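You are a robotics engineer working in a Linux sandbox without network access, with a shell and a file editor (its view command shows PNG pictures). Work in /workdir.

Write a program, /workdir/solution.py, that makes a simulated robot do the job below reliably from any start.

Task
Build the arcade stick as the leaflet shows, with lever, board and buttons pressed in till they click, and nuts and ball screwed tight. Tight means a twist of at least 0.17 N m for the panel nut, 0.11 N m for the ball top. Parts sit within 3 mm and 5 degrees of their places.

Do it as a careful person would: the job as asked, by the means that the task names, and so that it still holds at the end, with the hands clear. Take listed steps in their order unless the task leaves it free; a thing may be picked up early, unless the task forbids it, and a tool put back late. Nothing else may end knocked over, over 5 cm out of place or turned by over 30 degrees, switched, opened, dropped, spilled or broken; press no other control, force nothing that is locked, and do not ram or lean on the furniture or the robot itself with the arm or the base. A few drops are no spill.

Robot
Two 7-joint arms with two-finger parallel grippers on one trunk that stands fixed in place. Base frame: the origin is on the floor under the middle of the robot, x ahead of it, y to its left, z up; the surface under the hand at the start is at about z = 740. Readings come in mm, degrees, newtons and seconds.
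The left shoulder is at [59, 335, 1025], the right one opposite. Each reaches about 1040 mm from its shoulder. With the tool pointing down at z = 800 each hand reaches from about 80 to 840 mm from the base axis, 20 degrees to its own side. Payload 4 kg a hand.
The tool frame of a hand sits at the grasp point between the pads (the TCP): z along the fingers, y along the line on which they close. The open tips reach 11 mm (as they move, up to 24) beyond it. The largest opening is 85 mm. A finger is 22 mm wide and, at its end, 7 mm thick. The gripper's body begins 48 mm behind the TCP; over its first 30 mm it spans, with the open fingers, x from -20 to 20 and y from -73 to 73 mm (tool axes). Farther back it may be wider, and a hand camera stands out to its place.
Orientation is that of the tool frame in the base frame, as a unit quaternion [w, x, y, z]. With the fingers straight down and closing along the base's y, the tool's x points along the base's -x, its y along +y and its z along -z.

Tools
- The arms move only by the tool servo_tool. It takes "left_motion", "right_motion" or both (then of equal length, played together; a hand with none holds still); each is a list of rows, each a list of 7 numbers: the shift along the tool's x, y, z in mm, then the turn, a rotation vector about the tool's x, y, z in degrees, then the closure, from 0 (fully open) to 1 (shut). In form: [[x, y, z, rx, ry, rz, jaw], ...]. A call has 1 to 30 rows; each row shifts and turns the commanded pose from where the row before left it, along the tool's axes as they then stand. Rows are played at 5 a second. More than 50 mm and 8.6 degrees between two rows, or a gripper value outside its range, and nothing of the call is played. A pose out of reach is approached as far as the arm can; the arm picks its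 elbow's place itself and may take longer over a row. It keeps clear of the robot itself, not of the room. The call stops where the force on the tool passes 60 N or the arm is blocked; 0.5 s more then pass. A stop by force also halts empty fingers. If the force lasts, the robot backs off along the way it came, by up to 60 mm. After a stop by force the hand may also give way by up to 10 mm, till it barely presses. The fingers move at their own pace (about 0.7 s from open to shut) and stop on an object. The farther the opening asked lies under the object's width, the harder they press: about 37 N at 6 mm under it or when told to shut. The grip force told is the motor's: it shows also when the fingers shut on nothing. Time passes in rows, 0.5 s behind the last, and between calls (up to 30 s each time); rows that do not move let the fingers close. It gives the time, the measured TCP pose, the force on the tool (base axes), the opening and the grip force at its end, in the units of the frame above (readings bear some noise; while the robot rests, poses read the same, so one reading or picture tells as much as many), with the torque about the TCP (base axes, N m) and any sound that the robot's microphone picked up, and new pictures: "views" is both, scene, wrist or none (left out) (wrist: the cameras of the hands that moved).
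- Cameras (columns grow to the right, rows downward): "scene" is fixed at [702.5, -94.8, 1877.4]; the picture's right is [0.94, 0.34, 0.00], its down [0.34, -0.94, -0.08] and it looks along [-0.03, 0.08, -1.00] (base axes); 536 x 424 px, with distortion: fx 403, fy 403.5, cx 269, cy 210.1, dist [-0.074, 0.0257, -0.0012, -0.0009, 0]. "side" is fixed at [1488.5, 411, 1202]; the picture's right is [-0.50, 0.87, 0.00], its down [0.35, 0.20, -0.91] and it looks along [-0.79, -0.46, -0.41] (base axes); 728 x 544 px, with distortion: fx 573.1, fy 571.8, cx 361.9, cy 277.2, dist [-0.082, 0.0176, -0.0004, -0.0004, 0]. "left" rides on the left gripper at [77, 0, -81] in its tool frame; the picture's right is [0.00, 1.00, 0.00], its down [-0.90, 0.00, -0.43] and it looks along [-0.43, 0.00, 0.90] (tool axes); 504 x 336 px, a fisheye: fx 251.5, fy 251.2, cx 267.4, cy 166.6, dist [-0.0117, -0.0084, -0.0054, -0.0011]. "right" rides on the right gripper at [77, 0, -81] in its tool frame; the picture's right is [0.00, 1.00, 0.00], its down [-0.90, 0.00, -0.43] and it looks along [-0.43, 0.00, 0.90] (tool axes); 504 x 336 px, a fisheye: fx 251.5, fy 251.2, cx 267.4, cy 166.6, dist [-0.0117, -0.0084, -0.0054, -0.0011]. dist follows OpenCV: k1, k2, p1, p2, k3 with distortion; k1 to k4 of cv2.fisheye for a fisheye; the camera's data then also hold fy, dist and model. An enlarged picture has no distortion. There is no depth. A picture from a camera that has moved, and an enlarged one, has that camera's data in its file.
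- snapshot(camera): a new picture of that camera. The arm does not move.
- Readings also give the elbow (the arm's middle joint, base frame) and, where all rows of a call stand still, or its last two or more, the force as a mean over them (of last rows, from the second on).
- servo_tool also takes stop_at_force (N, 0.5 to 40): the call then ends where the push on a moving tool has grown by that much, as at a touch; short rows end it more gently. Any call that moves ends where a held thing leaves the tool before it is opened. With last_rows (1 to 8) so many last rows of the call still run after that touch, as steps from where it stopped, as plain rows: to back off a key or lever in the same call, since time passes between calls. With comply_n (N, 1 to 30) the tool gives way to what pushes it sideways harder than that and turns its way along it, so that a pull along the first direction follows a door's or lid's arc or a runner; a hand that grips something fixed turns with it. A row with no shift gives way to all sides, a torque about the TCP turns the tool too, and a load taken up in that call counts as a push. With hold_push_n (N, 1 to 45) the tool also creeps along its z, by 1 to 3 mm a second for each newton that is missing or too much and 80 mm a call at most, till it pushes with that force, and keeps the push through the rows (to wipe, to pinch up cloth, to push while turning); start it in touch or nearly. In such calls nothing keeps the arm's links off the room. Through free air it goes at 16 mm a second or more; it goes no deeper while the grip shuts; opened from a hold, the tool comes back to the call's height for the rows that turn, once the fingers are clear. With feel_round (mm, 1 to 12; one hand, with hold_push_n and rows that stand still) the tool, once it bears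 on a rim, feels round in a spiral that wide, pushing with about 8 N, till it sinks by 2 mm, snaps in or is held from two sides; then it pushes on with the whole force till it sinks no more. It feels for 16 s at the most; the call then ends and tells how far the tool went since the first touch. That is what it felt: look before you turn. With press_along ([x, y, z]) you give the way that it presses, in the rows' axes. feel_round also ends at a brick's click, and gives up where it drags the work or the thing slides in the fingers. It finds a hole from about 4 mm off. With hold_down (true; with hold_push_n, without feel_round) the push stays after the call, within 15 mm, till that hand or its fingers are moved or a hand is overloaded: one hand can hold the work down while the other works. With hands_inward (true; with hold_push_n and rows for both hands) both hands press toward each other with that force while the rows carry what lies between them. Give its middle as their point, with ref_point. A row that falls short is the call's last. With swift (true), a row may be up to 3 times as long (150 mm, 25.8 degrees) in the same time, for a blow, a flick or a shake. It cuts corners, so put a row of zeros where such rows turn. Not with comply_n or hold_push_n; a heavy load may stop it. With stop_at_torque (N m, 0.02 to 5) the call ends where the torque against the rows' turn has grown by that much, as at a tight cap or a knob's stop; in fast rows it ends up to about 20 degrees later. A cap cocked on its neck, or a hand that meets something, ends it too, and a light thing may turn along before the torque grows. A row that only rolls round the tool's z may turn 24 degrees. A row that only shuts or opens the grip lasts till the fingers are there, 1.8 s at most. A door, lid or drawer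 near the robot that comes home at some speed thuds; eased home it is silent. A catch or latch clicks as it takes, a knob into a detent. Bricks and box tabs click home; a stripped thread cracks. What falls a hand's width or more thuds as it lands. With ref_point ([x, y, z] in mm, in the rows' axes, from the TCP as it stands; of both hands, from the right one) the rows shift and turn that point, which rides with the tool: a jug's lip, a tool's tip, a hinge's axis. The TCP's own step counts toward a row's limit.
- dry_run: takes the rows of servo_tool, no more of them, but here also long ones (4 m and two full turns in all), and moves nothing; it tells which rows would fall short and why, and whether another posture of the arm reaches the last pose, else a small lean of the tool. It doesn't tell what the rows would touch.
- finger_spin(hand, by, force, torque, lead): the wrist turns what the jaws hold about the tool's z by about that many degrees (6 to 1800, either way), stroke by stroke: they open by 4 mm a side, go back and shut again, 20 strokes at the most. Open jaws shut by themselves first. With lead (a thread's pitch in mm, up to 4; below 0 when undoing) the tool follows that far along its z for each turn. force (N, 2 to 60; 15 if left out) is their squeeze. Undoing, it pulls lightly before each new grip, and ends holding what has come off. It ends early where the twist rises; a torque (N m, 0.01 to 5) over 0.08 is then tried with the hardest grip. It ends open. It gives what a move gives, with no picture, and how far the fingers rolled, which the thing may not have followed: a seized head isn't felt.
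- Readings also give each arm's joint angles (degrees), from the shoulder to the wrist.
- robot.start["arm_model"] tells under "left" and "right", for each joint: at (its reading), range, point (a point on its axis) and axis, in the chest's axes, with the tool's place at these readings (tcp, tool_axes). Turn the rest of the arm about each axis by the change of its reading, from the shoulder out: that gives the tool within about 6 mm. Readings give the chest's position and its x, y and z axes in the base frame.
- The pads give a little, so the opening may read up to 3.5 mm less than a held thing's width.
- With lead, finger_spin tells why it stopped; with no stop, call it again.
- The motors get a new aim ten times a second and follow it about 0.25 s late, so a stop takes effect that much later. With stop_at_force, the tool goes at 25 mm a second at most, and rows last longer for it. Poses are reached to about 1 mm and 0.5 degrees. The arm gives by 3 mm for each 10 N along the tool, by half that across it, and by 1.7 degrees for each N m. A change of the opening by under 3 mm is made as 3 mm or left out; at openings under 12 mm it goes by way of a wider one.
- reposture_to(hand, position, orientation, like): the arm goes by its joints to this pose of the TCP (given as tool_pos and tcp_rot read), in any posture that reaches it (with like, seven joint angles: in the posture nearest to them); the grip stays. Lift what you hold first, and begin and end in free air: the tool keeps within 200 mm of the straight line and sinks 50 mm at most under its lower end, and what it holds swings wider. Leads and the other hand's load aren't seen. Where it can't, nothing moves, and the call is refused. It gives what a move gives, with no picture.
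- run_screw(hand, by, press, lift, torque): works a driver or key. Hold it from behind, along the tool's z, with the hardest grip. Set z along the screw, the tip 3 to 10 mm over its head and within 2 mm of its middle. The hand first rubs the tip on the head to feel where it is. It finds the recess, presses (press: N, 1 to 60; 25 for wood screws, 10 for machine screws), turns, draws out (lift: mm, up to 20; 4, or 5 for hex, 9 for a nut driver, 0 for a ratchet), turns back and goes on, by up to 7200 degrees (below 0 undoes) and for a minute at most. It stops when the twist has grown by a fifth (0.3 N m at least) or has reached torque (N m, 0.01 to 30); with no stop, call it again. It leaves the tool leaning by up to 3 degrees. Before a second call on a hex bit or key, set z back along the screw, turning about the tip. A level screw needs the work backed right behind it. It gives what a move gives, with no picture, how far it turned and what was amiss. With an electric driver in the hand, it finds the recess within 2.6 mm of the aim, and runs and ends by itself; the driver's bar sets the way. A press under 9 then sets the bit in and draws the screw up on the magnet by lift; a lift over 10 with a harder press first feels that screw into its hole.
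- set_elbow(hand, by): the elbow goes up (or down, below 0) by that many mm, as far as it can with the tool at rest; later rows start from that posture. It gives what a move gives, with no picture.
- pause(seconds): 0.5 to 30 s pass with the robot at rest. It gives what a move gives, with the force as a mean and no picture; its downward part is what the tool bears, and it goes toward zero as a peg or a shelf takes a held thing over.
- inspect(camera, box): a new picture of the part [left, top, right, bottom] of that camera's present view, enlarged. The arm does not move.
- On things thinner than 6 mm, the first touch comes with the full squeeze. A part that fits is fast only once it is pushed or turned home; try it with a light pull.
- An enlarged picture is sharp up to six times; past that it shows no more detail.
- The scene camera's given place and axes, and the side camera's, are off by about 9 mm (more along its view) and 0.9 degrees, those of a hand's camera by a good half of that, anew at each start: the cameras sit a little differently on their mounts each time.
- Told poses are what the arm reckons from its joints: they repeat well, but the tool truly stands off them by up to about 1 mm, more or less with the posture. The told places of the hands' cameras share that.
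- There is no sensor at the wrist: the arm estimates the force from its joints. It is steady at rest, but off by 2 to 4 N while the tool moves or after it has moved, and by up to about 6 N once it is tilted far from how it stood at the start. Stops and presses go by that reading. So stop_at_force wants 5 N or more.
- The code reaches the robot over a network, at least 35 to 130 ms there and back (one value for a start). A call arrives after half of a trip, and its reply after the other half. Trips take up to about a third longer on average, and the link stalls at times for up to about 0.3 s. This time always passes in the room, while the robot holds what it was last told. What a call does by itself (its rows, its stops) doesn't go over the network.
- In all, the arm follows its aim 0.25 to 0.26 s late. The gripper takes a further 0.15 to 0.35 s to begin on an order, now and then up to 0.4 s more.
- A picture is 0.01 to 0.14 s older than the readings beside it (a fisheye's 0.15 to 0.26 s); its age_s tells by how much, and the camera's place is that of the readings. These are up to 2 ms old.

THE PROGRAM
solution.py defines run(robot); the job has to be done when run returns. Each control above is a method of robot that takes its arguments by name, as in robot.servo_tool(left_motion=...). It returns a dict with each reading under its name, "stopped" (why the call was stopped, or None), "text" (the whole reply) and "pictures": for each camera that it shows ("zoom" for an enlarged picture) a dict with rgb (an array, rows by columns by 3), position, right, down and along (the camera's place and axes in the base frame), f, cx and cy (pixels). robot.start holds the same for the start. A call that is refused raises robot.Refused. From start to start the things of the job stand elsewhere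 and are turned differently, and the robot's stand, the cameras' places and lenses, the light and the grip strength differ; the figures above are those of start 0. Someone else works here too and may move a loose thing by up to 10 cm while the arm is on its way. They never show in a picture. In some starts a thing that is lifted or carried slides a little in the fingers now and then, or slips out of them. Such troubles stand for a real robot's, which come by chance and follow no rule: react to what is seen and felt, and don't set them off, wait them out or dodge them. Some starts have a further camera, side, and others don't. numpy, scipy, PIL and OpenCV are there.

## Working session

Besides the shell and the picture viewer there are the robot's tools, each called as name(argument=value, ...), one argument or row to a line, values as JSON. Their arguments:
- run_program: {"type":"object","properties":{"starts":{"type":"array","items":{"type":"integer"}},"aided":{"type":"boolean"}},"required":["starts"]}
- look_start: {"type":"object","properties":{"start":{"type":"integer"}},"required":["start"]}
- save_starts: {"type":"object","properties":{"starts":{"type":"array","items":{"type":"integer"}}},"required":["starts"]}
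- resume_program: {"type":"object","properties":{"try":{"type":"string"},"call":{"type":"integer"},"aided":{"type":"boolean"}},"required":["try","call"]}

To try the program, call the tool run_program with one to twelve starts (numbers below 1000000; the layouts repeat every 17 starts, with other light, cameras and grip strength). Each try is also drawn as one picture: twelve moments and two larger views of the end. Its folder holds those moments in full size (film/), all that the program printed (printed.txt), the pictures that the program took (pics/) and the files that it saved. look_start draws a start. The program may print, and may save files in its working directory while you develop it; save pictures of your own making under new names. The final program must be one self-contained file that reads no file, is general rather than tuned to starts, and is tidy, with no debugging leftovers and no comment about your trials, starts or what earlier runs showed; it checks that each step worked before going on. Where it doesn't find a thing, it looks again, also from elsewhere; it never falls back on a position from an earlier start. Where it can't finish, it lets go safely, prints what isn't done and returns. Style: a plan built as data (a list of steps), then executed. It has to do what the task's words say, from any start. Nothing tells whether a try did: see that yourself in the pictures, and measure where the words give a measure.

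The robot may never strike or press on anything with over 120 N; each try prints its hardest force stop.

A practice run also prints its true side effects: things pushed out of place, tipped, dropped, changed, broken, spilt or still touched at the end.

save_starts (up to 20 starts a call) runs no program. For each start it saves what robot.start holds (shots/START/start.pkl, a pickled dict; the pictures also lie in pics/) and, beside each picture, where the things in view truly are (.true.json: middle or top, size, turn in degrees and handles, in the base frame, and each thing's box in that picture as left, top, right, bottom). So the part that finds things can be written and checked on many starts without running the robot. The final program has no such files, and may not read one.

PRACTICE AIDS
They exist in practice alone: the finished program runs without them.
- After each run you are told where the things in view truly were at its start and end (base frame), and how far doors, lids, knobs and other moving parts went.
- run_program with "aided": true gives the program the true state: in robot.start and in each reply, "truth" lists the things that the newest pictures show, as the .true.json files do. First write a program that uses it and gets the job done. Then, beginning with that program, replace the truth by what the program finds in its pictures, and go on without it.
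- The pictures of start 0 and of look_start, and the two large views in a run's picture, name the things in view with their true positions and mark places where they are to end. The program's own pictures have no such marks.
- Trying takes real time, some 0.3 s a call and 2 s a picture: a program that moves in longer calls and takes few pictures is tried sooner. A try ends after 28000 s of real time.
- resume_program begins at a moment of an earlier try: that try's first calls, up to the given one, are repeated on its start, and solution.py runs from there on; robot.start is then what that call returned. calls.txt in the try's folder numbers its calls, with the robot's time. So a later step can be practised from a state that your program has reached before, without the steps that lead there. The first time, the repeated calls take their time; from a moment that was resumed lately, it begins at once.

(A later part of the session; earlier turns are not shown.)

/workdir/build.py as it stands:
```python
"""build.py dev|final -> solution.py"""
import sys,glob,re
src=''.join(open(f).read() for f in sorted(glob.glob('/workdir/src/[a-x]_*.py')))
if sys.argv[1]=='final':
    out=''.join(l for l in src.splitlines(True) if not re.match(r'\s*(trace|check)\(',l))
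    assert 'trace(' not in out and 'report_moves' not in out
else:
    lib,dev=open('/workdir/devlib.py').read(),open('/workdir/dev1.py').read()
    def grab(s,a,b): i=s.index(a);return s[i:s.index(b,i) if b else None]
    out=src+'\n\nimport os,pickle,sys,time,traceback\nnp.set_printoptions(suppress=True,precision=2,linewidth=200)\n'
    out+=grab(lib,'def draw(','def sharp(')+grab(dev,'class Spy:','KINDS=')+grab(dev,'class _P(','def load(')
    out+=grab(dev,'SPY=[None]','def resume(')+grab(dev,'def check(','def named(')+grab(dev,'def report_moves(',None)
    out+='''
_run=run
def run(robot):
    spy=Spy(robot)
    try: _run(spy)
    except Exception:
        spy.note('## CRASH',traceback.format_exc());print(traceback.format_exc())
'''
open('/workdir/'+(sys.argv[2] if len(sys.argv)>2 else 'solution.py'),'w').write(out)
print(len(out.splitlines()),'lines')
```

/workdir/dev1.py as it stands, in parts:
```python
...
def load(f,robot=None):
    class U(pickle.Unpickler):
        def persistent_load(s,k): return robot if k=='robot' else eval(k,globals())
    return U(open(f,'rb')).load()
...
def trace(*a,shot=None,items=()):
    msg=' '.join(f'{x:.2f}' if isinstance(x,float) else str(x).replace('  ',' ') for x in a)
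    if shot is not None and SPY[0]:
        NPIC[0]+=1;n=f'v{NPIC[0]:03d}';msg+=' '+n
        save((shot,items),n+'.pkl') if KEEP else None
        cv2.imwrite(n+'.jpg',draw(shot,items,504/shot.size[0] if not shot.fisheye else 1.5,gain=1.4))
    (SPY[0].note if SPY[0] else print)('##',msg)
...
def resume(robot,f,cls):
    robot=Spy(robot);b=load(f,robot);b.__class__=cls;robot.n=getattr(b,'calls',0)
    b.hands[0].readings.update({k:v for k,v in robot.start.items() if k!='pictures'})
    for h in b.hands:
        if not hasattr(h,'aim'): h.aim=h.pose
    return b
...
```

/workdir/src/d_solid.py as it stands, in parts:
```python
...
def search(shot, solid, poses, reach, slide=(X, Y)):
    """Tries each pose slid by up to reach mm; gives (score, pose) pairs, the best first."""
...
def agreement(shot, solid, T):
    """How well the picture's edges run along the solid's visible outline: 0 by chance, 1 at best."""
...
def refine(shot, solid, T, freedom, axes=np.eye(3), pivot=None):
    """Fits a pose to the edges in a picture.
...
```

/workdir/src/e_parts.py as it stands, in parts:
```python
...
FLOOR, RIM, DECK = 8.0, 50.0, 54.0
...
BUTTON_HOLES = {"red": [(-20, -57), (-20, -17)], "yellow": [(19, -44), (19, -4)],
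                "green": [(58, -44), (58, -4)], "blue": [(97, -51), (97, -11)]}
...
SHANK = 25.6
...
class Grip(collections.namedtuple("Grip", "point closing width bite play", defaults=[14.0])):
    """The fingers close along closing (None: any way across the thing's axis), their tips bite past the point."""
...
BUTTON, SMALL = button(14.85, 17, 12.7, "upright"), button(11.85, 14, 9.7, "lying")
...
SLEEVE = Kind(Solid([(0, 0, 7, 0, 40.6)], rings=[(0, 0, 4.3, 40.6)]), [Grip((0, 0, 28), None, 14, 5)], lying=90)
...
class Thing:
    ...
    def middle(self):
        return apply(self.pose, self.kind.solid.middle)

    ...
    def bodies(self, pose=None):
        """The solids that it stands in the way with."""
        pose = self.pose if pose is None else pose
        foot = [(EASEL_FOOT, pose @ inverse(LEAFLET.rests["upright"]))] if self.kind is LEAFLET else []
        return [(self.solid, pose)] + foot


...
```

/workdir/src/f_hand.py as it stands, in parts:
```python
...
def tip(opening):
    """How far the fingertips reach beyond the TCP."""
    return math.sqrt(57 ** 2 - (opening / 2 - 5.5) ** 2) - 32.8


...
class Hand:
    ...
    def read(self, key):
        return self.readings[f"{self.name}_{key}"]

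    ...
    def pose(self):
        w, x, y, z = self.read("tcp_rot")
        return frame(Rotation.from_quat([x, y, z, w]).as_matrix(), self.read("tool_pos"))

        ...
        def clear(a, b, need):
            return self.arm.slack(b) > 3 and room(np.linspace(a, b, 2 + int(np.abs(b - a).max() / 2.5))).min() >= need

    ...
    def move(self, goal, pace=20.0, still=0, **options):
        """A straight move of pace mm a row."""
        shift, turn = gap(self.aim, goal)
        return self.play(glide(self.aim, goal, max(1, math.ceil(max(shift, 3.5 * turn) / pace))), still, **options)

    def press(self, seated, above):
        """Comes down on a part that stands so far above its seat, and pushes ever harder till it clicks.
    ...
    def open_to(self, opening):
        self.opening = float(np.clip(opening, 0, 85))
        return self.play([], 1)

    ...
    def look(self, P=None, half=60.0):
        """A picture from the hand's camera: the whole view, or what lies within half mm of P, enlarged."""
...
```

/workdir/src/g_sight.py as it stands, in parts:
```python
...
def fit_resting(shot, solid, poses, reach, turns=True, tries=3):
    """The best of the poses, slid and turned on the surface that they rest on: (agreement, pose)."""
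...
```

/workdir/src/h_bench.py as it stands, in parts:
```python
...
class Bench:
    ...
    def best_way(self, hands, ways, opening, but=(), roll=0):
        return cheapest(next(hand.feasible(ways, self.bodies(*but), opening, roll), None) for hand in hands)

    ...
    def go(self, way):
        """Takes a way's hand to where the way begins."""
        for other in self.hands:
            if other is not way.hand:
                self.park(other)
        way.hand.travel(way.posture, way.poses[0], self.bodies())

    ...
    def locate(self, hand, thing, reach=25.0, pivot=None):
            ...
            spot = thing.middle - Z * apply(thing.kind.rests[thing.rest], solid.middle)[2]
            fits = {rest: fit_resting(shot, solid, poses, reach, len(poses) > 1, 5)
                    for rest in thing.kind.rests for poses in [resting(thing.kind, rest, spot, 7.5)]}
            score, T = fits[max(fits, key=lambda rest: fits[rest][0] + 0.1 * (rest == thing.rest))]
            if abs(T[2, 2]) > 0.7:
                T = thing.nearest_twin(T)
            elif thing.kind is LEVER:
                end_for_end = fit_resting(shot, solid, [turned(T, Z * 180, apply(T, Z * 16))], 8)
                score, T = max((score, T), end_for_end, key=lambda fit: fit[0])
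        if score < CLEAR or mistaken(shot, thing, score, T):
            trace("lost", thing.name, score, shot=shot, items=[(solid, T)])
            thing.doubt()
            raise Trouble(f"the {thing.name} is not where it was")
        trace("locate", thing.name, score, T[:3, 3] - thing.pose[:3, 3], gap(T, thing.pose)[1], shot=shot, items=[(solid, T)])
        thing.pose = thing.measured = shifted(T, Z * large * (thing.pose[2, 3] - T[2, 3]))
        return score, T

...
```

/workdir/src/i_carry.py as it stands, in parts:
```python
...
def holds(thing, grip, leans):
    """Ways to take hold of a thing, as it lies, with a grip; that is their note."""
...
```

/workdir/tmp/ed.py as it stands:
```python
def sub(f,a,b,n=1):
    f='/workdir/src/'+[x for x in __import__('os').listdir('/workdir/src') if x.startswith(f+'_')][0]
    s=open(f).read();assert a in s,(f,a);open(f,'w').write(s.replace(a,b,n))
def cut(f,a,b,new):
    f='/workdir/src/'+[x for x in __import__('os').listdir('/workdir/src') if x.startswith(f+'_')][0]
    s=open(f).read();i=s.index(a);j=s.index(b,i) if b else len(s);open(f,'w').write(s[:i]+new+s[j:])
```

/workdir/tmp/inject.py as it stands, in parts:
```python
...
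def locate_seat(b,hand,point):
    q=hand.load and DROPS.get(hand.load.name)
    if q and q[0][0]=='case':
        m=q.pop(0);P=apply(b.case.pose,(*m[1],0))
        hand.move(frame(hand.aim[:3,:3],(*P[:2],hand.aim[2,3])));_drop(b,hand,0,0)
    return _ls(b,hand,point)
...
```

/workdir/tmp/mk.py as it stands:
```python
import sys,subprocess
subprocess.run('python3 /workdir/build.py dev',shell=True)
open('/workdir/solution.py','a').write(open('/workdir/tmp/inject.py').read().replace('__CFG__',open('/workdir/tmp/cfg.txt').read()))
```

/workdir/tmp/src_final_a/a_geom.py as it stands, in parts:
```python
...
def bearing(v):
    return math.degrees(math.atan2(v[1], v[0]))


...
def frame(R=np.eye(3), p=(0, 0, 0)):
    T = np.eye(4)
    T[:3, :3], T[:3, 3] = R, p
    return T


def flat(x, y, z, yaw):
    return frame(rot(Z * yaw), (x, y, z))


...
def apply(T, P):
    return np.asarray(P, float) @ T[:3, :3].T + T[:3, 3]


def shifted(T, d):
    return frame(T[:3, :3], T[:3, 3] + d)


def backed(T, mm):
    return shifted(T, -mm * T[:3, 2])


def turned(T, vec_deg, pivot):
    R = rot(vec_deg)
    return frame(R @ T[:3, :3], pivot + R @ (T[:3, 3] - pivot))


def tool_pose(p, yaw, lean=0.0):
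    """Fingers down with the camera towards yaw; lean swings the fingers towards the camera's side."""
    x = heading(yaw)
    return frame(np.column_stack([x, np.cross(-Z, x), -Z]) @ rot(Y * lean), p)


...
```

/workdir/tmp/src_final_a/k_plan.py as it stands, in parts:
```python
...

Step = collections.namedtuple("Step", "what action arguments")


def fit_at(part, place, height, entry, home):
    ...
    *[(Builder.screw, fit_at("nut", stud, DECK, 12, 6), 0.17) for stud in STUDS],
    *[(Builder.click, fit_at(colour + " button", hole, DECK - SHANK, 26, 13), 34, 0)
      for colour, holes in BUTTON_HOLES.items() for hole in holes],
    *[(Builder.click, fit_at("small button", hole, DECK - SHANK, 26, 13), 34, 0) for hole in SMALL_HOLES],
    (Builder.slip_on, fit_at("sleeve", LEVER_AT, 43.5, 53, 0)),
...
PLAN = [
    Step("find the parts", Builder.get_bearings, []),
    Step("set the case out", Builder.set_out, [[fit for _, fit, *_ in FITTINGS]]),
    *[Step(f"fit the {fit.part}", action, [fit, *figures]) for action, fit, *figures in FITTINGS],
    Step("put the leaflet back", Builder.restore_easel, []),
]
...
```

View /workdir/tmp/m1.png

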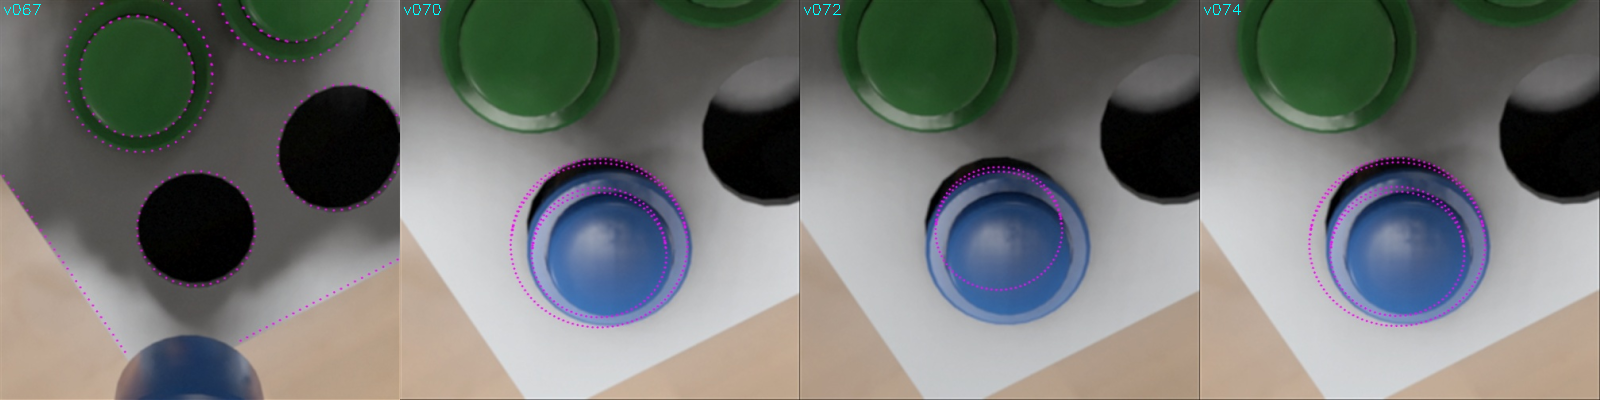

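```bash
cd /workdir && grep "^##" runs/065_start124/log.txt | cut -c1-150 | awk '/checkpoint s5/,0' | grep -v "## \(seat\|load\|tap\)" > tmp/l.txt; head -48 tmp/l.txt; echo ...; awk '/DEFEAT/,0' tmp/l.txt | grep -v "look round" | head -44
```

```text
## checkpoint s5 366
## stage red button right 34 [ 0. 0. -1.] [ 0. 0. -1.] [550. -75. 740.]
## locate red button 0.93 [0.45 0.4 0. ] 0.00 v032
## took red button 33.60 34
## locate red button 0.92 [ 1.76 -0.13 0. ] 0.00 v034
## took red button 33.60 34
## DROP red button [596.  57.2 886.7] [-39.93 34.76 146.7 ]
## TROUBLE fit the red button the red button has slipped out of the fingers 
## survey []  case>154@[563, 98, 773]u small button>219@[280, -120, 756]u red button>168@[604, 59, 810]u
## locate red button 0.92 [-5.37 -2.66 0. ] 0.00 v035
## took red button 33.60 34
## locate case 0.92 [-1.9 -0.18 2.58] 0.28 v036
## down 12.70 [-0.15 -0.08]
## touch [ 0.07 -0.23 1.97]
## pressed [-2.4 2. 21.1] [ 1.37 -0.53 0.97] ['snap']
## checkpoint s8 450
## locate yellow button 0.79 [-3.88 6.93 14.7 ] 130.58 v039
## locate yellow button 0.93 [ 0.92 -2.64 0. ] 0.00 v040
## took yellow button 33.60 34
## locate case 0.92 [ 1.46 -0.55 2.26] 0.33 v041
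## down 12.30 [-0.26 0.06]
## touch [-0.13 -0.19 2.27]
## pressed [-6.  1.6 33.7] [-0.63 0.21 0.57] ['snap']
## checkpoint s10 487
## locate sleeve 0.95 [2.84 3.37 0. ] 0.00 v044
## took sleeve 12.80 14
## DROP sleeve [ 279.6 -191.6 857.7] [240.93 322.66 117.7 ]
## TROUBLE fit the sleeve the sleeve has slipped out of the fingers 
## survey []  sleeve>43@[252, -228, 747]l yellow button>13@[696, 215, 756]l
## stage sleeve left 14 [ 0. 0. -1.] [-0. 0. -1.] [554.85 252.42 747. ]
## locate sleeve 0.92 [-32.32 -18.91  0. ] 177.55 v045
## stage sleeve left 14 [-0.72 -0.42 -0.54] [ 0.47 0.27 -0.84] [505. -45. 740.]
## locate sleeve 0.91 [35.01 21.4  0. ] 179.40 v046
## stage sleeve left 14 [ 0. 0. -1.] [ 0. 0. -1.] [567.58 -64.85 747. ]
## locate sleeve 0.91 [-35.23 -21.31  0. ] 179.34 v047
## stage sleeve left 14 [-0.73 -0.42 -0.54] [ 0.47 0.27 -0.84] [505. -45. 740.]
## locate sleeve 0.91 [35.46 21.49 0. ] 179.23 v048
## stage sleeve left 14 [ 0. 0. -1.] [ 0. 0. -1.] [567.58 -64.85 747. ]
## locate sleeve 0.92 [-35.58 -21.5  0. ] 179.80 v049
## stage sleeve left 14 [-0.72 -0.43 -0.54] [ 0.47 0.27 -0.84] [505. -45. 740.]
## locate sleeve 0.91 [35.34 21.36 0. ] 179.89 v050
## stage sleeve left 14 [ 0. 0. -1.] [ 0. 0. -1.] [567.58 -64.85 747. ]
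## locate sleeve 0.92 [-35.39 -21.38  0. ] 179.27 v051
## stage sleeve left 14 [-0.73 -0.42 -0.54] [ 0.47 0.27 -0.84] [505. -45. 740.]
## locate sleeve 0.91 [36.1 20.97 0. ] 179.02 v052
## stage sleeve left 14 [ 0. 0. -1.] [ 0. 0. -1.] [567.58 -64.85 747. ]
## locate sleeve 0.93 [-35.85 -21.08  0. ] 179.17 v053
## stage sleeve left 14 [-0.72 -0.42 -0.54] [ 0.47 0.27 -0.84] [505. -45. 740.]
...
## DEFEAT it went wrong 7 times
## locate dust cover 0.71 [0.83 1.5 0. ] 0.00 v105
## took dust cover 18.40 19.20
## DROP dust cover [ 365.3 -109.8 838.4] [171.28 231.04 98.4 ]
## TROUBLE fit the dust cover the dust cover has slipped out of the fingers 
## survey [] 
## locate dust cover 0.69 [0.78 1.82 0. ] 0.00 v106
## took dust cover 18.40 19.20
## DROP dust cover [ 367.9 -116.5 838. ] [167.85 237.36 98. ]
## TROUBLE fit the dust cover the dust cover has slipped out of the fingers 
## survey []  dust cover>37@[388, -88, 746]u
## locate dust cover 0.66 [0.1 1.33 0. ] 0.00 v107
## took dust cover 19.20 19.20
## DROP dust cover [618.4 45.3 909. ] [-60.17 45.18 169. ]
## TROUBLE fit the dust cover the dust cover has slipped out of the fingers 
## survey []  dust cover>275@[623, 45, 800]u
## locate dust cover 0.86 [-3.23 0.38 0. ] 0.00 v108
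## took dust cover 18.40 19.20
## locate case 0.80 [-1.7 -0.05 2.49] 0.56 v109
## down 0.39 [-0.52 0.39]
## built dust cover 0.87 [0.27 0.29 1.48] [] v112
## checkpoint s19 936
## locate ball 0.98 [2.72 0.53 0. ] 0.00 v113
## took ball 34.80 35
## DROP ball [271.7 25.4 842.2] [276.49 110.61 102.2 ]
## TROUBLE fit the ball the ball has slipped out of the fingers 
## survey ['ball'] 
## survey ['ball'] 
## TROUBLE fit the ball the ball is nowhere to be seen 
## survey ['ball'] 
## survey ['ball'] 
## TROUBLE fit the ball the ball is nowhere to be seen 
## survey ['ball'] 
## survey ['ball'] 
## TROUBLE fit the ball the ball is nowhere to be seen 
## survey ['ball'] 
## survey ['ball'] 
## TROUBLE fit the ball the ball is nowhere to be seen 
## survey ['ball'] 
## survey ['ball'] 
## TROUBLE fit the ball the ball is nowhere to be seen 
## survey ['ball'] 
## survey ['ball'] 
## TROUBLE fit the ball the ball is nowhere to be seen 
```

```bash
cd /workdir && cat tmp/x0.py; grep -n "" runs/065_start130/calls.txt | sed -n '660,668p' | cut -c1-150; ls runs/065_start130/*.pkl | grep "/s"
```

```text
exec(open('/workdir/dev1.py').read())
KEEP=False
def setup(robot):
    b=resume(robot,'/workdir/runs/054_start115/s19.pkl',Builder);h=b.hands[0]
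    for k in b.hands: k.catches=0;k.sounds=[]
    ball=named(b,'ball');shot,items=load('/workdir/runs/054_start115/v125.pkl')
    hold=inverse(shot.blockers[0][1])@items[0][1]
    h.aim=tool_pose(AIM,bearing(h.pose[:3,0]));h.opening=49;h.grip=BALL.grips[0];h.parked=False
    trace('hold',hold[:3,3],h.pose[:3,3])
    return b,h,ball,hold
def ok(h):
    h.open_to(49);h.play([],6)
    if h.sounds: trace('SOUNDS',h.sounds)
    bad=h.popped;h.sounds.clear();return not bad
AIM=(641.56,232.31,860.6)
def wrist(h,by,q=None):
    q=(h.joints if q is None else np.r_[q[:6],h.joints[6]])+np.eye(7)[6]*by*h.arm.roll_sense
    h.swing(q,h.aim@flat(0,0,0,by))
def pr(h,n): trace('M',n,(h.pose[:3,3]-AIM).round(1),h.joints,h.readings['t'],h.read('grip_force'),h.sounds or '')
def wto(h,to): wrist(h,to-h.joints[6]*h.arm.roll_sense)
def centre(h,thing,hold,height):
    h.open_to(49)
    h.move(tool_pose((*h.aim[:2, 3], height), bearing(h.aim[:3, 0])), 2)
    shot = h.look(apply(h.pose @ hold, thing.solid.middle), thing.solid.radius + 14)
    T, across = h.pose @ hold, h.pose[:3, 1]
    seen = best_fit(shot, thing.solid, [T] + [T for _, T in search(shot, thing.solid, [T], 3)], [2, 2, 4, 0, 0, 0])[1]
    trace("centre", (seen - T)[:3, 3] @ across, (seen - T)[:3, 3])
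    h.settle((h.pose + seen - T)[:3, 3], across)
660:660 1508.2 s servo_tool
661:661 1509.4 s servo_tool
662:662 1511.1 s servo_tool
663:663 1512.7 s servo_tool
664:664 1513.4 s servo_tool
665:665 1513.5 s snapshot
666:666 1522.8 s servo_tool
667:667 1522.9 s inspect
668:668 1525.1 s servo_tool
runs/065_start130/s1.pkl
runs/065_start130/s10.pkl
runs/065_start130/s11.pkl
runs/065_start130/s12.pkl
runs/065_start130/s13.pkl
runs/065_start130/s2.pkl
runs/065_start130/s3.pkl
runs/065_start130/s4.pkl
runs/065_start130/s5.pkl
runs/065_start130/s6.pkl
runs/065_start130/s7.pkl
runs/065_start130/s8.pkl
runs/065_start130/s9.pkl
```

```bash
cd /workdir && cat > tmp/e1.py <<'E'
from ed import *
sub('h','''                score, T = max((score, T), end_for_end, key=lambda fit: fit[0])
''','''                score, T = max((score, T), end_for_end, key=lambda fit: fit[0])
            elif thing.kind is SLEEVE and T[:3, 2] @ thing.pose[:3, 2] < 0:
                T = turned(T, Z * 180, apply(T, solid.middle))
''')
E
(cd tmp; python3 e1.py); cat > tmp/t4.py <<'E'
exec(open('/workdir/dev1.py').read())
for v in('v070','v072','v074'):
    shot,items=load(f'/workdir/runs/065_start130/{v}.pkl')
    seat=shot.blockers[-1][1]@flat(97,-51,DECK-SHANK,0);so=BUTTON.solid
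    starts=[T for _,T in search(shot,so,[shifted(seat,Z*up) for up in np.arange(-2.5,13,2.5)],8)]
    for T in starts[:4]:
        T=refine(shot,so,T,[1,1,3,0,0,0]);print(v,round(agreement(shot,so,T),2),(T-seat)[:3,3])
E
python3 tmp/t4.py; grep -h "## touch" runs/06*/log.txt runs/054*/log.txt | tr -d '[]' | awk '{printf "%.0f\n",$5}' | sort -n | uniq -c | tr '\n' ' '; grep -h -A4 "## down 1[0-9]" runs/065_start130/log.txt | cut -c1-170 | grep -v "^--" | sed -n 6,22p
```

```text
v070 0.96 [-1.18 -5.75 -0.61]
v070 0.96 [-1.28 -5.93 -1.08]
v070 0.96 [-0.76 -5.22  0.84]
v070 0.92 [-0.1  -4.64  2.84]
v072 0.96 [-1.06 -5.48 -0.56]
v072 0.96 [-1.25 -5.83 -1.43]
v072 0.96 [-0.8  -5.14  0.37]
v072 0.94 [-0.18 -4.53  2.23]
v074 0.96 [-0.97 -5.6  -0.28]
v074 0.96 [-1.14 -5.88 -1.05]
v074 0.96 [-0.79 -5.34  0.5 ]
v074 0.94 [-0.24 -4.86  1.97]
      3 -1      17 -0       7 0     138 1      56 2      28 3 ## down 11.10 [-0.11 0.14]
422 t952.1 servo_tool left=10r[0.0,0.0,0.0,0.0,0.0,0.0]j1.00 hold_push_n=9 feel_round=4 press_along=[-0.0, 0.0, 1.0] -> l [696.5,146.0,826.5] F[-0.7,0.3,1.1] M[-0.02,-0.2
## felt 5.41 [-2.41 0.84]
423 t1013.7 finger_spin by=1080 lead=1.0 torque=0.4 -> l [698.6,146.3,824.4] F[0.1,0.9,0.1] M[-0.05,-0.18,-0.08] w35.1 g0.1  ['fingers rolled: 910.0', 'strokes: 6'] keys{
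## spun 910.00  []
## down 11.50 [-0.17 0.28]
453 t1169.7 servo_tool left=1r[0.0,0.0,0.0,0.0,0.0,0.0]j1.00 -> l [593.1,288.4,825.1] F[-3.8,1.8,1.9] M[-0.05,-0.17,0.11] w33.5 g41.5  
454 t1170.8 servo_tool left=1r[0.0,0.0,0.0,0.0,0.0,0.0]j0.44 -> l [594.1,288.2,825.0] F[-1.1,0.8,1.1] M[0.02,-0.21,0.12] w48.1 g0.1  
455 t1171.8 servo_tool left=2r[-0.2,-0.1,-18.2,0.0,0.0,0.0]j0.44 -> l [593.6,288.4,843.6] F[-0.2,2.8,-2.2] M[-0.27,-0.11,-0.09] w48.1 g0.2  
456 t1173.3 servo_tool left=1r[0.0,0.0,0.0,0.0,0.0,0.0]j1.00 -> l [593.7,288.4,843.5] F[-0.2,2.9,-2.2] M[-0.29,-0.1,-0.09] w0.0 g33.6  
## down 12.50 [-0.24 0.18]
485 t1217.9 servo_tool left=1r[0.0,0.0,0.0,0.0,0.0,0.0]j1.00 -> l [632.7,285.0,826.7] F[0.7,0.6,-0.2] M[0.06,0.05,0.27] w33.5 g42.1  
486 t1219.0 servo_tool left=1r[0.0,0.0,0.0,0.0,0.0,0.0]j0.44 -> l [632.7,285.0,826.8] F[0.5,0.7,-0.1] M[0.04,0.02,0.27] w48.1 g0.0  
487 t1220.1 servo_tool left=2r[-0.0,-0.3,-18.5,0.0,0.0,0.0]j0.44 -> l [632.6,285.0,844.9] F[1.0,1.2,0.0] M[-0.04,0.17,0.04] w48.1 g0.1  
488 t1221.7 servo_tool left=1r[0.0,0.0,0.0,0.0,0.0,0.0]j1.00 -> l [632.4,285.0,844.7] F[0.7,1.4,-0.1] M[-0.07,0.15,0.04] w0.0 g30.8  
## down 12.40 [ 0.01 -0.24]
549 t1331.4 servo_tool left=1r[0.0,0.0,0.0,0.0,0.0,0.0]j1.00 -> l [642.5,246.7,826.7] F[0.0,2.2,0.9] M[-0.25,-0.06,0.22] w33.5 g42.0  
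```

```bash
cd /workdir && cat > solution.py <<'E'
exec(open('/workdir/dev1.py').read())
def run(robot):
    b=resume(robot,'/workdir/runs/065_start130/s13.pkl',Builder);h=b.hands[0];h.aim=tool_pose(h.pose[:3,3],bearing(h.pose[:3,0]));h.opening=85;h.parked=False;h.sounds.clear()
    fit=PLAN[13].arguments[0];t=min([t for t in b.things if t.name==fit.part],key=lambda t:np.linalg.norm(t.middle[:2]-(409,266)))
    t.pose=None
    b.locate_seat(h,fit.seat[:3,3]+Z*10);seat=b.case.pose@fit.seat;so=t.solid
    def see():
        shot=h.look(apply(seat,so.middle),so.radius+20);shot.blockers+=b.case.bodies()
        s,T=fit_resting(shot,so,[seat],10,False);trace('see',s,(T-seat)[:3,3],shot=shot,items=[(so,T)]);return T
    t.pose=see()
    g=Grip((0,0,31),None,25.4,2.5,8)
    way=b.best_way([h],holds(t,g,[0]),g.opening,[t]);trace(way and way.poses[-1])
    b.go(way);h.open_to(g.opening);h.move(way.poses[1]);h.move(way.poses[2],5,1,stop_at_force=10);h.open_to(0)
    d=(seat-t.pose)[:3,3]
    for k in range(4):
        h.move(shifted(h.aim,d/4),2,2)
    for k in range(4):
        if h.move(shifted(h.aim,Z*2),2,2,stop_at_force=6)['stopped']: break
    h.open_to(g.opening);h.move(shifted(h.aim,Z*60));h.open_to(85);see()
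    seated=backed(frame(h.aim[:3,:3],apply(seat,Z*34)),tip(0));h.move(shifted(seated,Z*15));h.open_to(0);h.press(seated,8);h.move(shifted(h.aim,Z*60));h.open_to(85);see()
E
```

```text
(no output)
```

resume_program(
  try="065_start130",
  call=664,
)

```text
start 130: the program ran to its end; ended at 1579 s after 45 calls; force stops 0; side effects: none; picture: runs/066_start130/film.png
truly, at the start (base frame, mm): arcade stick case middle [708.0, 97.0, 773.0], turned -77.0 degrees; top panel middle [1013.0, 147.0, 754.0], turned -152.0 degrees; shaft sleeve middle [439.0, -189.0, 760.0], turned -68.0 degrees; dust cover middle [387.0, 206.0, 746.0], turned -82.0 degrees; lever unit middle [1028.0, -59.0, 766.0], turned -163.0 degrees; encoder board middle [890.0, -39.0, 746.0], turned 87.0 degrees; arcade button middle [367.0, -156.0, 757.0], turned 178.0 degrees; arcade button middle [417.0, 63.0, 757.0], turned -13.0 degrees; arcade button middle [397.0, -39.0, 757.0], turned 117.0 degrees; arcade button middle [656.0, 348.0, 757.0], turned 162.0 degrees; arcade button middle [476.0, 255.0, 757.0], turned 5.0 degrees; arcade button middle [491.0, 180.0, 757.0], turned 150.0 degrees; arcade button middle [304.0, -48.0, 757.0], turned -93.0 degrees; arcade button middle [409.0, 266.0, 757.0], turned 10.0 degrees; small button middle [543.0, -51.0, 753.0], turned -47.0 degrees; small button middle [542.0, 30.0, 753.0], turned -61.0 degrees
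truly, at the end (base frame, mm): arcade stick case middle [648.0, 266.0, 773.0], turned -94.0 degrees; top panel middle [648.0, 266.0, 792.0], turned -94.0 degrees; shaft sleeve middle [439.0, -189.0, 760.0], turned -68.0 degrees; dust cover middle [387.0, 206.0, 746.0], turned -82.0 degrees; lever unit middle [630.0, 349.0, 792.0], turned 85.0 degrees; encoder board middle [695.0, 332.0, 760.0], turned 86.0 degrees; arcade button middle [632.0, 287.0, 785.0], turned 171.0 degrees; arcade button middle [592.0, 291.0, 785.0], turned 42.0 degrees; arcade button middle [642.0, 248.0, 785.0], turned -158.0 degrees; arcade button middle [602.0, 251.0, 785.0], turned 96.0 degrees; arcade button middle [599.0, 212.0, 785.0], turned -29.0 degrees; arcade button middle [639.0, 209.0, 785.0], turned 112.0 degrees; arcade button middle [304.0, -48.0, 757.0], turned -93.0 degrees; arcade button middle [589.0, 169.0, 785.0], turned 3.0 degrees; small button middle [543.0, -51.0, 753.0], turned -47.0 degrees; small button middle [542.0, 30.0, 753.0], turned -61.0 degrees
```

```bash
cd /workdir && cp tmp/solution_final_a.py solution.py; cut -c1-190 runs/066_start130/log.txt | grep -v "inspect\|snapshot" | sed -n 3,24p; grep "##" runs/066_start130/log.txt | tail -5
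```

```text
## locate case 0.88 [ 0.55 -0.14 2.81] 0.32 v001
628 t1525.1 servo_tool left=1r[0.0,0.0,0.0,0.0,0.0,0.0]j0.00 cpu9.4 -> l [590.9,171.3,906.3] F[-1.1,1.2,-1.1] M[-0.05,-0.02,-0.07] w85.3 g0.0  
## seat 0.67 [-0.09 -1.01 -2.81] [649.81 264.23] -94.60 v002
630 t1526.7 servo_tool left=1r[0.0,0.0,0.0,0.0,0.0,0.0]j0.00 cpu0.8 -> l [590.9,171.4,906.3] F[-1.2,1.1,-1.2] M[-0.03,-0.05,-0.07] w85.3 g0.1  
## see 0.96 [-0.97 -4.45 0. ] v003
## [[ 0.5  0.87  0.  590.21]
 [ 0.87 -0.5  0.  167.19]
 [ 0.   0.  -1.  820.64]
 [ 0.   0.   0.   1. ]]
632 t1527.9 reposture_to position=[590.2, 167.2, 890.6] -> l [590.5,167.1,890.4] F[0.5,1.1,-0.5] M[-0.16,0.14,0.11] w85.3 g0.0 q[17,41,1,76,0,63,-76] dq0.9  
633 t1529.4 servo_tool left=1r[0.0,0.0,0.0,0.0,0.0,0.0]j0.61 -> l [590.4,167.2,890.4] F[0.4,1.1,-0.6] M[-0.17,0.14,0.11] w33.5 g0.1  
634 t1530.4 servo_tool left=2r[0.0,0.0,40.0,0.0,0.0,0.0]j0.61 -> l [590.1,167.1,850.5] F[-0.2,0.4,0.0] M[0.07,-0.12,0.24] w33.5 g0.1  
635 t1532.3 servo_tool left=7r[0.0,0.0,30.0,0.0,0.0,0.0]j0.61 stop_at_force=10 -> l [590.6,167.1,820.2] F[-0.1,1.4,0.3] M[-0.16,0.05,0.07] w33.5 g0.0  
636 t1533.5 servo_tool left=1r[0.0,0.0,0.0,0.0,0.0,0.0]j1.00 -> l [590.4,167.2,820.7] F[-0.3,1.3,1.7] M[0.1,0.43,0.09] w25.1 g41.7  
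637 t1534.6 servo_tool left=3r[1.1,-0.3,0.0,0.0,0.0,0.0]j1.00 -> l [590.4,167.3,820.7] F[-2.0,-0.4,0.2] M[-0.4,-0.28,0.03] w25.1 g41.7  
638 t1535.8 servo_tool left=3r[1.1,-0.3,0.0,0.0,0.0,0.0]j1.00 -> l [590.4,167.3,820.7] F[-1.0,-2.5,0.8] M[0.07,0.44,0.12] w25.1 g41.3  
639 t1536.9 servo_tool left=3r[1.1,-0.3,0.0,0.0,0.0,0.0]j1.00 -> l [590.5,167.4,820.7] F[-2.9,-2.8,0.1] M[-0.39,-0.25,0.05] w25.1 g42.2  
640 t1538.0 servo_tool left=3r[1.1,-0.3,0.0,0.0,0.0,0.0]j1.00 -> l [590.4,167.4,820.7] F[-0.8,-4.3,0.1] M[-0.4,-0.23,0.02] w25.1 g41.9  
641 t1539.2 servo_tool left=3r[0.0,0.0,-2.0,0.0,0.0,0.0]j1.00 stop_at_force=6 -> l [590.1,167.8,820.8] F[-0.3,-4.7,-1.8] M[-0.06,0.34,0.12] w25.1 g41.8  
642 t1540.3 servo_tool left=3r[0.0,0.0,-2.0,0.0,0.0,0.0]j1.00 stop_at_force=6 -> l [589.4,168.4,821.2] F[-2.2,-3.9,-6.1] M[-0.36,-0.3,0.11] w25.1 g42.1  
643 t1541.5 servo_tool left=3r[0.0,0.0,-2.0,0.0,0.0,0.0]j1.00 stop_at_force=6 -> l [588.3,169.1,821.0] F[-1.7,-3.1,-6.2] M[-0.05,0.31,-0.08] w25.1 g41.6  
644 t1542.6 servo_tool left=3r[0.0,0.0,-2.0,0.0,0.0,0.0]j1.00 stop_at_force=6 -> l [588.5,169.3,822.2] F[-2.3,-2.7,-9.4] M[-0.29,-0.19,-0.05] w25.1 g42.1  
## see 0.95 [-3.56 -2.9  0. ] v004
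## touch [ 0.52 0.26 -0.73]
## pressed [-4.2 2.6 51. ] [-0.38 0.46 -1.23] []
## leaned [-1.4 1.9 44.5] [-0.38 0.46 -1.13] []
## see 0.95 [-3.18 -2.83 0. ] v005
```

```bash
cd /workdir && cat > tmp/e1.py <<'E'
from ed import *
sub('k','''DECK - SHANK, 26, 13), 34, 0)
      for colour, holes in BUTTON_HOLES.items() for hole in holes],''','''DECK - SHANK, 26, home), 34, 0)
      for colour, holes in BUTTON_HOLES.items() for hole, home in zip(holes, (NEARLY_DOWN, OVER_NEIGHBOURS))],''')
sub('k','''hole, DECK - SHANK, 26, 13), 34, 0) for hole in SMALL''','''hole, DECK - SHANK, 26, NEARLY_DOWN), 34, 0) for hole in SMALL''')
sub('k','''"what action arguments")
''','''"what action arguments")
NEARLY_DOWN, OVER_NEIGHBOURS = 6, 13
''')
E
(cd tmp; python3 e1.py)
cat > tmp/cfg.txt <<'E'
{121:([0,1,2,3,4,7,8,9,10,11],{'lever':[('case',(-10,10))],'board':[('case',(20,0))]}),
125:([0,1,2,3,4,5,15,17,18],{'nut':[('case',(85,30))],'small button':[('case',(-10,30))],'sleeve':[('move',80),('case',(-60,35))]}),
126:([0,1,2,3,4],{'lever':[('case',(-55,25))],'board':[('move',110),('case',(-60,35))],'panel':[('move',60)]})}
E
python3 tmp/mk.py; OMP_NUM_THREADS=1 OPENBLAS_NUM_THREADS=1 timeout 560 python3 dry.py "range(17)"
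```

```text
2350 lines
0 ok cpu14 calls503 nut small yellow small slide:case lever lever slide:leaflet board small slide:leaflet
1 ok cpu18 calls509 blue small slide:case slide:leaflet lever lever board small small ball slide:leaflet
2 ok cpu11 calls480 slide:case lever lever board nut yellow small small
3 ok cpu16 calls517 ball slide:case slide:leaflet lever lever board nut small small small slide:leaflet
4 ok cpu13 calls524 dust yellow slide:case slide:leaflet lever lever board red green small small slide:leaflet
5 ok cpu14 calls504 small blue slide:case lever lever board green small ball
6 ok cpu13 calls464 small slide:case lever lever board small
7 ok cpu13 calls469 slide:case lever board small small sleeve ball
8 ok cpu15 calls479 slide:case lever lever board small small small small
9 ok cpu19 calls519 red slide:case slide:leaflet lever lever board yellow small small small slide:leaflet
10 ok cpu13 calls456 sleeve small slide:case lever slide:leaflet board small slide:leaflet
11 ok cpu11 calls470 small slide:case lever lever board small
12 ok cpu14 calls480 small slide:case slide:leaflet lever lever board nut small slide:leaflet
13 ok cpu17 calls506 nut blue green slide:case lever lever board small small small
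14 ok cpu15 calls496 green blue slide:case slide:leaflet lever lever board small small slide:leaflet
15 ok cpu15 calls494 red blue slide:case lever board small small small
16 ok cpu22 calls519 small green slide:case slide:leaflet lever lever small small small small slide:leaflet
```

run_program(
  starts=[121,125,126],
)

```text
start 121: the program ran to its end; ended at 910 s after 538 calls; force stops 0; side effects: none; picture: runs/067_start121/film.png
truly, at the start (base frame, mm): arcade stick case middle [706.0, 298.0, 773.0], turned 80.0 degrees; top panel middle [989.0, 201.0, 754.0], turned 177.0 degrees; shaft sleeve middle [369.0, 361.0, 760.0], turned -26.0 degrees; dust cover middle [737.0, 97.0, 746.0], turned -87.0 degrees; lever unit middle [919.0, -91.0, 766.0], turned 108.0 degrees; encoder board middle [967.0, 6.0, 746.0], turned 20.0 degrees; arcade button middle [379.0, 78.0, 757.0], turned 134.0 degrees; arcade button middle [410.0, 220.0, 757.0], turned 27.0 degrees; arcade button middle [336.0, 143.0, 757.0], turned 44.0 degrees; arcade button middle [504.0, 29.0, 757.0], turned 40.0 degrees; arcade button middle [282.0, -67.0, 757.0], turned -148.0 degrees; arcade button middle [308.0, 364.0, 757.0], turned 145.0 degrees; arcade button middle [609.0, 111.0, 757.0], turned -49.0 degrees; arcade button middle [562.0, 225.0, 757.0], turned -93.0 degrees; small button middle [270.0, 92.0, 753.0], turned 66.0 degrees; small button middle [469.0, 289.0, 753.0], turned 168.0 degrees
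truly, at the end (base frame, mm): arcade stick case middle [636.0, 358.0, 773.0], turned 114.0 degrees; top panel middle [636.0, 359.0, 792.0], turned 114.0 degrees; shaft sleeve middle [369.0, 361.0, 760.0], turned -26.0 degrees; dust cover middle [737.0, 97.0, 746.0], turned -87.0 degrees; lever unit middle [691.0, 293.0, 792.0], turned 114.0 degrees; encoder board middle [625.0, 277.0, 760.0], turned -66.0 degrees; arcade button middle [659.0, 348.0, 785.0], turned -170.0 degrees; arcade button middle [696.0, 364.0, 785.0], turned 112.0 degrees; arcade button middle [632.0, 378.0, 785.0], turned 37.0 degrees; arcade button middle [668.0, 394.0, 785.0], turned 154.0 degrees; arcade button middle [282.0, -67.0, 757.0], turned -148.0 degrees; arcade button middle [653.0, 430.0, 785.0], turned 110.0 degrees; arcade button middle [609.0, 111.0, 757.0], turned -49.0 degrees; arcade button middle [562.0, 225.0, 757.0], turned -93.0 degrees; small button middle [270.0, 92.0, 753.0], turned 66.0 degrees; small button middle [469.0, 289.0, 753.0], turned 168.0 degrees
done find the parts
done set the case out
fit the lever: the lever has shifted in the fingers
fit the lever: the lever has slipped out of the fingers
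done fit the lever
fit the board: the board has slipped out of the fingers
done fit the board
done fit the panel
done fit the red button
done fit the red button
done fit the yellow button
done fit the yellow button
done fit the green button

start 125: the program ran to its end; ended at 1632 s after 862 calls; force stops 0; side effects: none; picture: runs/067_start125/film.png
truly, at the start (base frame, mm): arcade stick case middle [634.0, -5.0, 773.0], turned -3.0 degrees; top panel middle [962.0, 34.0, 754.0], turned -172.0 degrees; shaft sleeve middle [441.0, -7.0, 760.0], turned -4.0 degrees; dust cover middle [344.0, 22.0, 746.0], turned -8.0 degrees; lever unit middle [850.0, -121.0, 766.0], turned 168.0 degrees; encoder board middle [1010.0, -129.0, 746.0], turned -170.0 degrees; arcade button middle [424.0, 301.0, 757.0], turned -150.0 degrees; arcade button middle [333.0, 215.0, 757.0], turned 8.0 degrees; arcade button middle [249.0, 60.0, 757.0], turned 139.0 degrees; arcade button middle [269.0, -32.0, 757.0], turned -45.0 degrees; arcade button middle [418.0, -79.0, 757.0], turned -79.0 degrees; arcade button middle [423.0, 116.0, 757.0], turned 76.0 degrees; arcade button middle [685.0, 200.0, 757.0], turned 148.0 degrees; arcade button middle [516.0, 167.0, 757.0], turned -61.0 degrees; small button middle [453.0, 52.0, 753.0], turned 154.0 degrees; small button middle [484.0, 230.0, 753.0], turned 79.0 degrees
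truly, at the end (base frame, mm): arcade stick case middle [557.0, 56.0, 773.0], turned 55.0 degrees; top panel middle [557.0, 56.0, 792.0], turned 55.0 degrees; shaft sleeve middle [498.0, 62.0, 800.0], turned -5.0 degrees; dust cover middle [531.0, -26.0, 800.0], turned -42.0 degrees; lever unit middle [530.0, -25.0, 792.0], turned -35.0 degrees; encoder board middle [483.0, 22.0, 760.0], turned -124.0 degrees; arcade button middle [424.0, 301.0, 757.0], turned -150.0 degrees; arcade button middle [333.0, 215.0, 757.0], turned 8.0 degrees; arcade button middle [249.0, 60.0, 757.0], turned 139.0 degrees; arcade button middle [269.0, -32.0, 757.0], turned -45.0 degrees; arcade button middle [418.0, -79.0, 757.0], turned -79.0 degrees; arcade button middle [423.0, 116.0, 757.0], turned 76.0 degrees; arcade button middle [685.0, 200.0, 757.0], turned 148.0 degrees; arcade button middle [265.0, -120.0, 757.0], turned -61.0 degrees; small button middle [264.0, 147.0, 753.0], turned -142.0 degrees; small button middle [513.0, 75.0, 812.0], turned 68.0 degrees
done find the parts
set the case out: the sleeve has slipped out of the fingers
done set the case out
fit the lever: the lever is not where it was
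done fit the lever
done fit the board
done fit the panel
fit the nut: the nut has slipped out of the fingers
done fit the nut
fit the small button: the small button has slipped out of the fingers
fit the small button: the small button is not where it was
fit the small button: the small button is not where it was
fit the small button: the small button is not where it was
fit the small button: no arm can get at the small button
fit the small button: no arm can get at the small button
fit the small button: no arm can get at the small button
DEFEAT fit the small button it went wrong 7 times
fit the sleeve: the sleeve has slipped out of the fingers
fit the sleeve: the fingers missed the sleeve
fit the sleeve: the sleeve is not where it was
fit the sleeve: no arm can get at the sleeve
fit the sleeve: no arm can get at the sleeve
fit the sleeve: no arm can get at the sleeve
fit the sleeve: no arm can get at the sleeve
DEFEAT fit the sleeve it went wrong 7 times
done fit the dust cover

start 126: the program ran to its end; ended at 630 s after 312 calls; force stops 0; side effects: none; picture: runs/067_start126/film.png
truly, at the start (base frame, mm): arcade stick case middle [686.0, 71.0, 773.0], turned 0.0 degrees; top panel middle [974.0, 102.0, 754.0], turned 177.0 degrees; shaft sleeve middle [708.0, -50.0, 760.0], turned -48.0 degrees; dust cover middle [295.0, -122.0, 746.0], turned 97.0 degrees; lever unit middle [995.0, -142.0, 766.0], turned -3.0 degrees; encoder board middle [824.0, -82.0, 746.0], turned -150.0 degrees; arcade button middle [409.0, 183.0, 757.0], turned -93.0 degrees; arcade button middle [507.0, -15.0, 757.0], turned 98.0 degrees; arcade button middle [331.0, 223.0, 757.0], turned -18.0 degrees; arcade button middle [614.0, -98.0, 757.0],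 turned -104.0 degrees; arcade button middle [306.0, 17.0, 757.0], turned 72.0 degrees; arcade button middle [391.0, -153.0, 757.0], turned -94.0 degrees; arcade button middle [410.0, -57.0, 757.0], turned 94.0 degrees; arcade button middle [474.0, 139.0, 757.0], turned 0.0 degrees; small button middle [372.0, 59.0, 753.0], turned -108.0 degrees; small button middle [506.0, -70.0, 753.0], turned 92.0 degrees
truly, at the end (base frame, mm): arcade stick case middle [625.0, 180.0, 773.0], turned 70.0 degrees; top panel middle [974.0, 102.0, 754.0], turned 177.0 degrees; shaft sleeve middle [708.0, -50.0, 760.0], turned -48.0 degrees; dust cover middle [295.0, -122.0, 746.0], turned 97.0 degrees; lever unit middle [584.0, 124.0, 797.0], turned -27.0 degrees; encoder board middle [824.0, -82.0, 746.0], turned -150.0 degrees; arcade button middle [409.0, 183.0, 757.0], turned -93.0 degrees; arcade button middle [507.0, -15.0, 757.0], turned 98.0 degrees; arcade button middle [331.0, 223.0, 757.0], turned -18.0 degrees; arcade button middle [614.0, -98.0, 757.0], turned -104.0 degrees; arcade button middle [306.0, 17.0, 757.0], turned 72.0 degrees; arcade button middle [391.0, -153.0, 757.0], turned -94.0 degrees; arcade button middle [410.0, -57.0, 757.0], turned 94.0 degrees; arcade button middle [474.0, 139.0, 757.0], turned 0.0 degrees; small button middle [372.0, 59.0, 753.0], turned -108.0 degrees; small button middle [506.0, -70.0, 753.0], turned 92.0 degrees
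done find the parts
done set the case out
fit the lever: the lever has slipped out of the fingers
fit the lever: the lever is not where it was
fit the lever: the lever is not where it was
fit the lever: the lever is not where it was
fit the lever: the lever is not where it was
fit the lever: the lever is not where it was
fit the lever: the lever is not where it was
DEFEAT fit the lever it went wrong 7 times
```

```bash
cd /workdir && cp tmp/solution_final_a.py solution.py; grep "^##" runs/067_start125/log.txt | cut -c1-130 | awk '/DROP small/,0' | grep -v "## \(seat\|load\|tap\|look round\|TROUBLE\)" | head -26; echo; grep "^##" runs/067_start126/log.txt | cut -c1-130 | awk '/DROP/,0' | grep -v "## \(seat\|load\|tap\|look round\|TROUBLE\)" | head -12; grep -h "## \(down\|touch\|felt\)" runs/067_start121/log.txt | tail -10 | tr '\n' ' '
```

```text
## DROP small button [527.1 66. 884.9] [ -9.6  29.67 144.9 ]
## survey []  small button>251@[641, 45, 807]l
## stage small button left 28 [ 0. 0. -1.] [-0. -0. -1.] [556.88 285.93 751.72]
## lost small button 0.31 v039
## survey []  small button>103@[638, 148, 807]l
## stage small button left 28 [ 0.26 0.39 -0.88] [-0.  -0.84 -0.54] [565.  300.08 740. ]
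## lost small button 0.31 v040
## survey []  small button>217@[570, -58, 807]l
## stage small button right 28 [-0.36 0.31 -0.88] [-0.73 0.42 -0.54] [265.07 254.96 740. ]
## lost small button 0.22 v041
## survey []  small button>209@[672, 125, 807]l
## stage small button right 28 [ 0.51 0.57 -0.64] [-0.5  0.29 -0.82] [265.07 254.96 740. ]
## locate small button 0.55 [-29.11 -33.07 20.88] 95.00 v042
## survey [] 
## stage small button right 28 [ 0.51 0.57 -0.64] [-0.5  0.29 -0.82] [265.07 254.96 740. ]
## locate small button 0.55 [-25.64 -35.35 20.88] 95.00 v043
## survey [] 
## stage small button right 28 [ 0.51 0.57 -0.64] [-0.5  0.29 -0.82] [265.07 254.96 740. ]
## locate small button 0.54 [-28.96 -33.05 20.88] 95.00 v044
## DEFEAT it went wrong 7 times
## locate sleeve 0.94 [1.09 1.37 0. ] 0.00 v045
## took sleeve 13.60 14
## DROP sleeve [496.5 27.5 928.5] [-60.04 35.23 188.5 ]
## survey []  sleeve>191@[502, 61, 801]l
## stage sleeve left 14 [ 0. 0. -1.] [-0. -0. -1.] [442.42 199.85 747. ]
## locate sleeve 0.90 [-1.59 -0.8  0. ] 1.04 v046

## DROP lever [581.6 138. 854.7] [-55.29 25.66 114.7 ]
## survey []  case>127@[628, 183, 773]u lever>489@[590, 120, 792]u nut>179@[295, 135, 745]u
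## lost lever 0.35 v008
## survey []  lever>31@[575, 99, 774]l
## stage lever left 52 [ 0.25 0.4 -0.88] [-0.  -0.88 -0.47] [475. 255. 740.]
## lost lever 0.37 v009
## survey []  lever>33@[590, 123, 792]u
## lost lever 0.36 v010
## survey []  lever>33@[576, 99, 774]l
## stage lever left 52 [ 0.23 0.41 -0.88] [-0.  -0.88 -0.47] [430. 285. 740.]
## lost lever 0.34 v011
## survey []  lever>384@[392, 436, 766]l
## down 5.30 [-0.41 -0.02] ## touch [0.21 0.2 0.87] ## down 12.41 [-0.11 0.17] ## touch [ 0.12 -0.1  0.87] ## down 5.00 [0.31 0.12] ## touch [ 0.49 -0.15 0.87] ## down 11.61 [0.33 0.03] ## touch [0.2 0.06 1.07] ## down 5.30 [-0.2  0.01] ## touch [-0.22 -0.18 1.07] 
```

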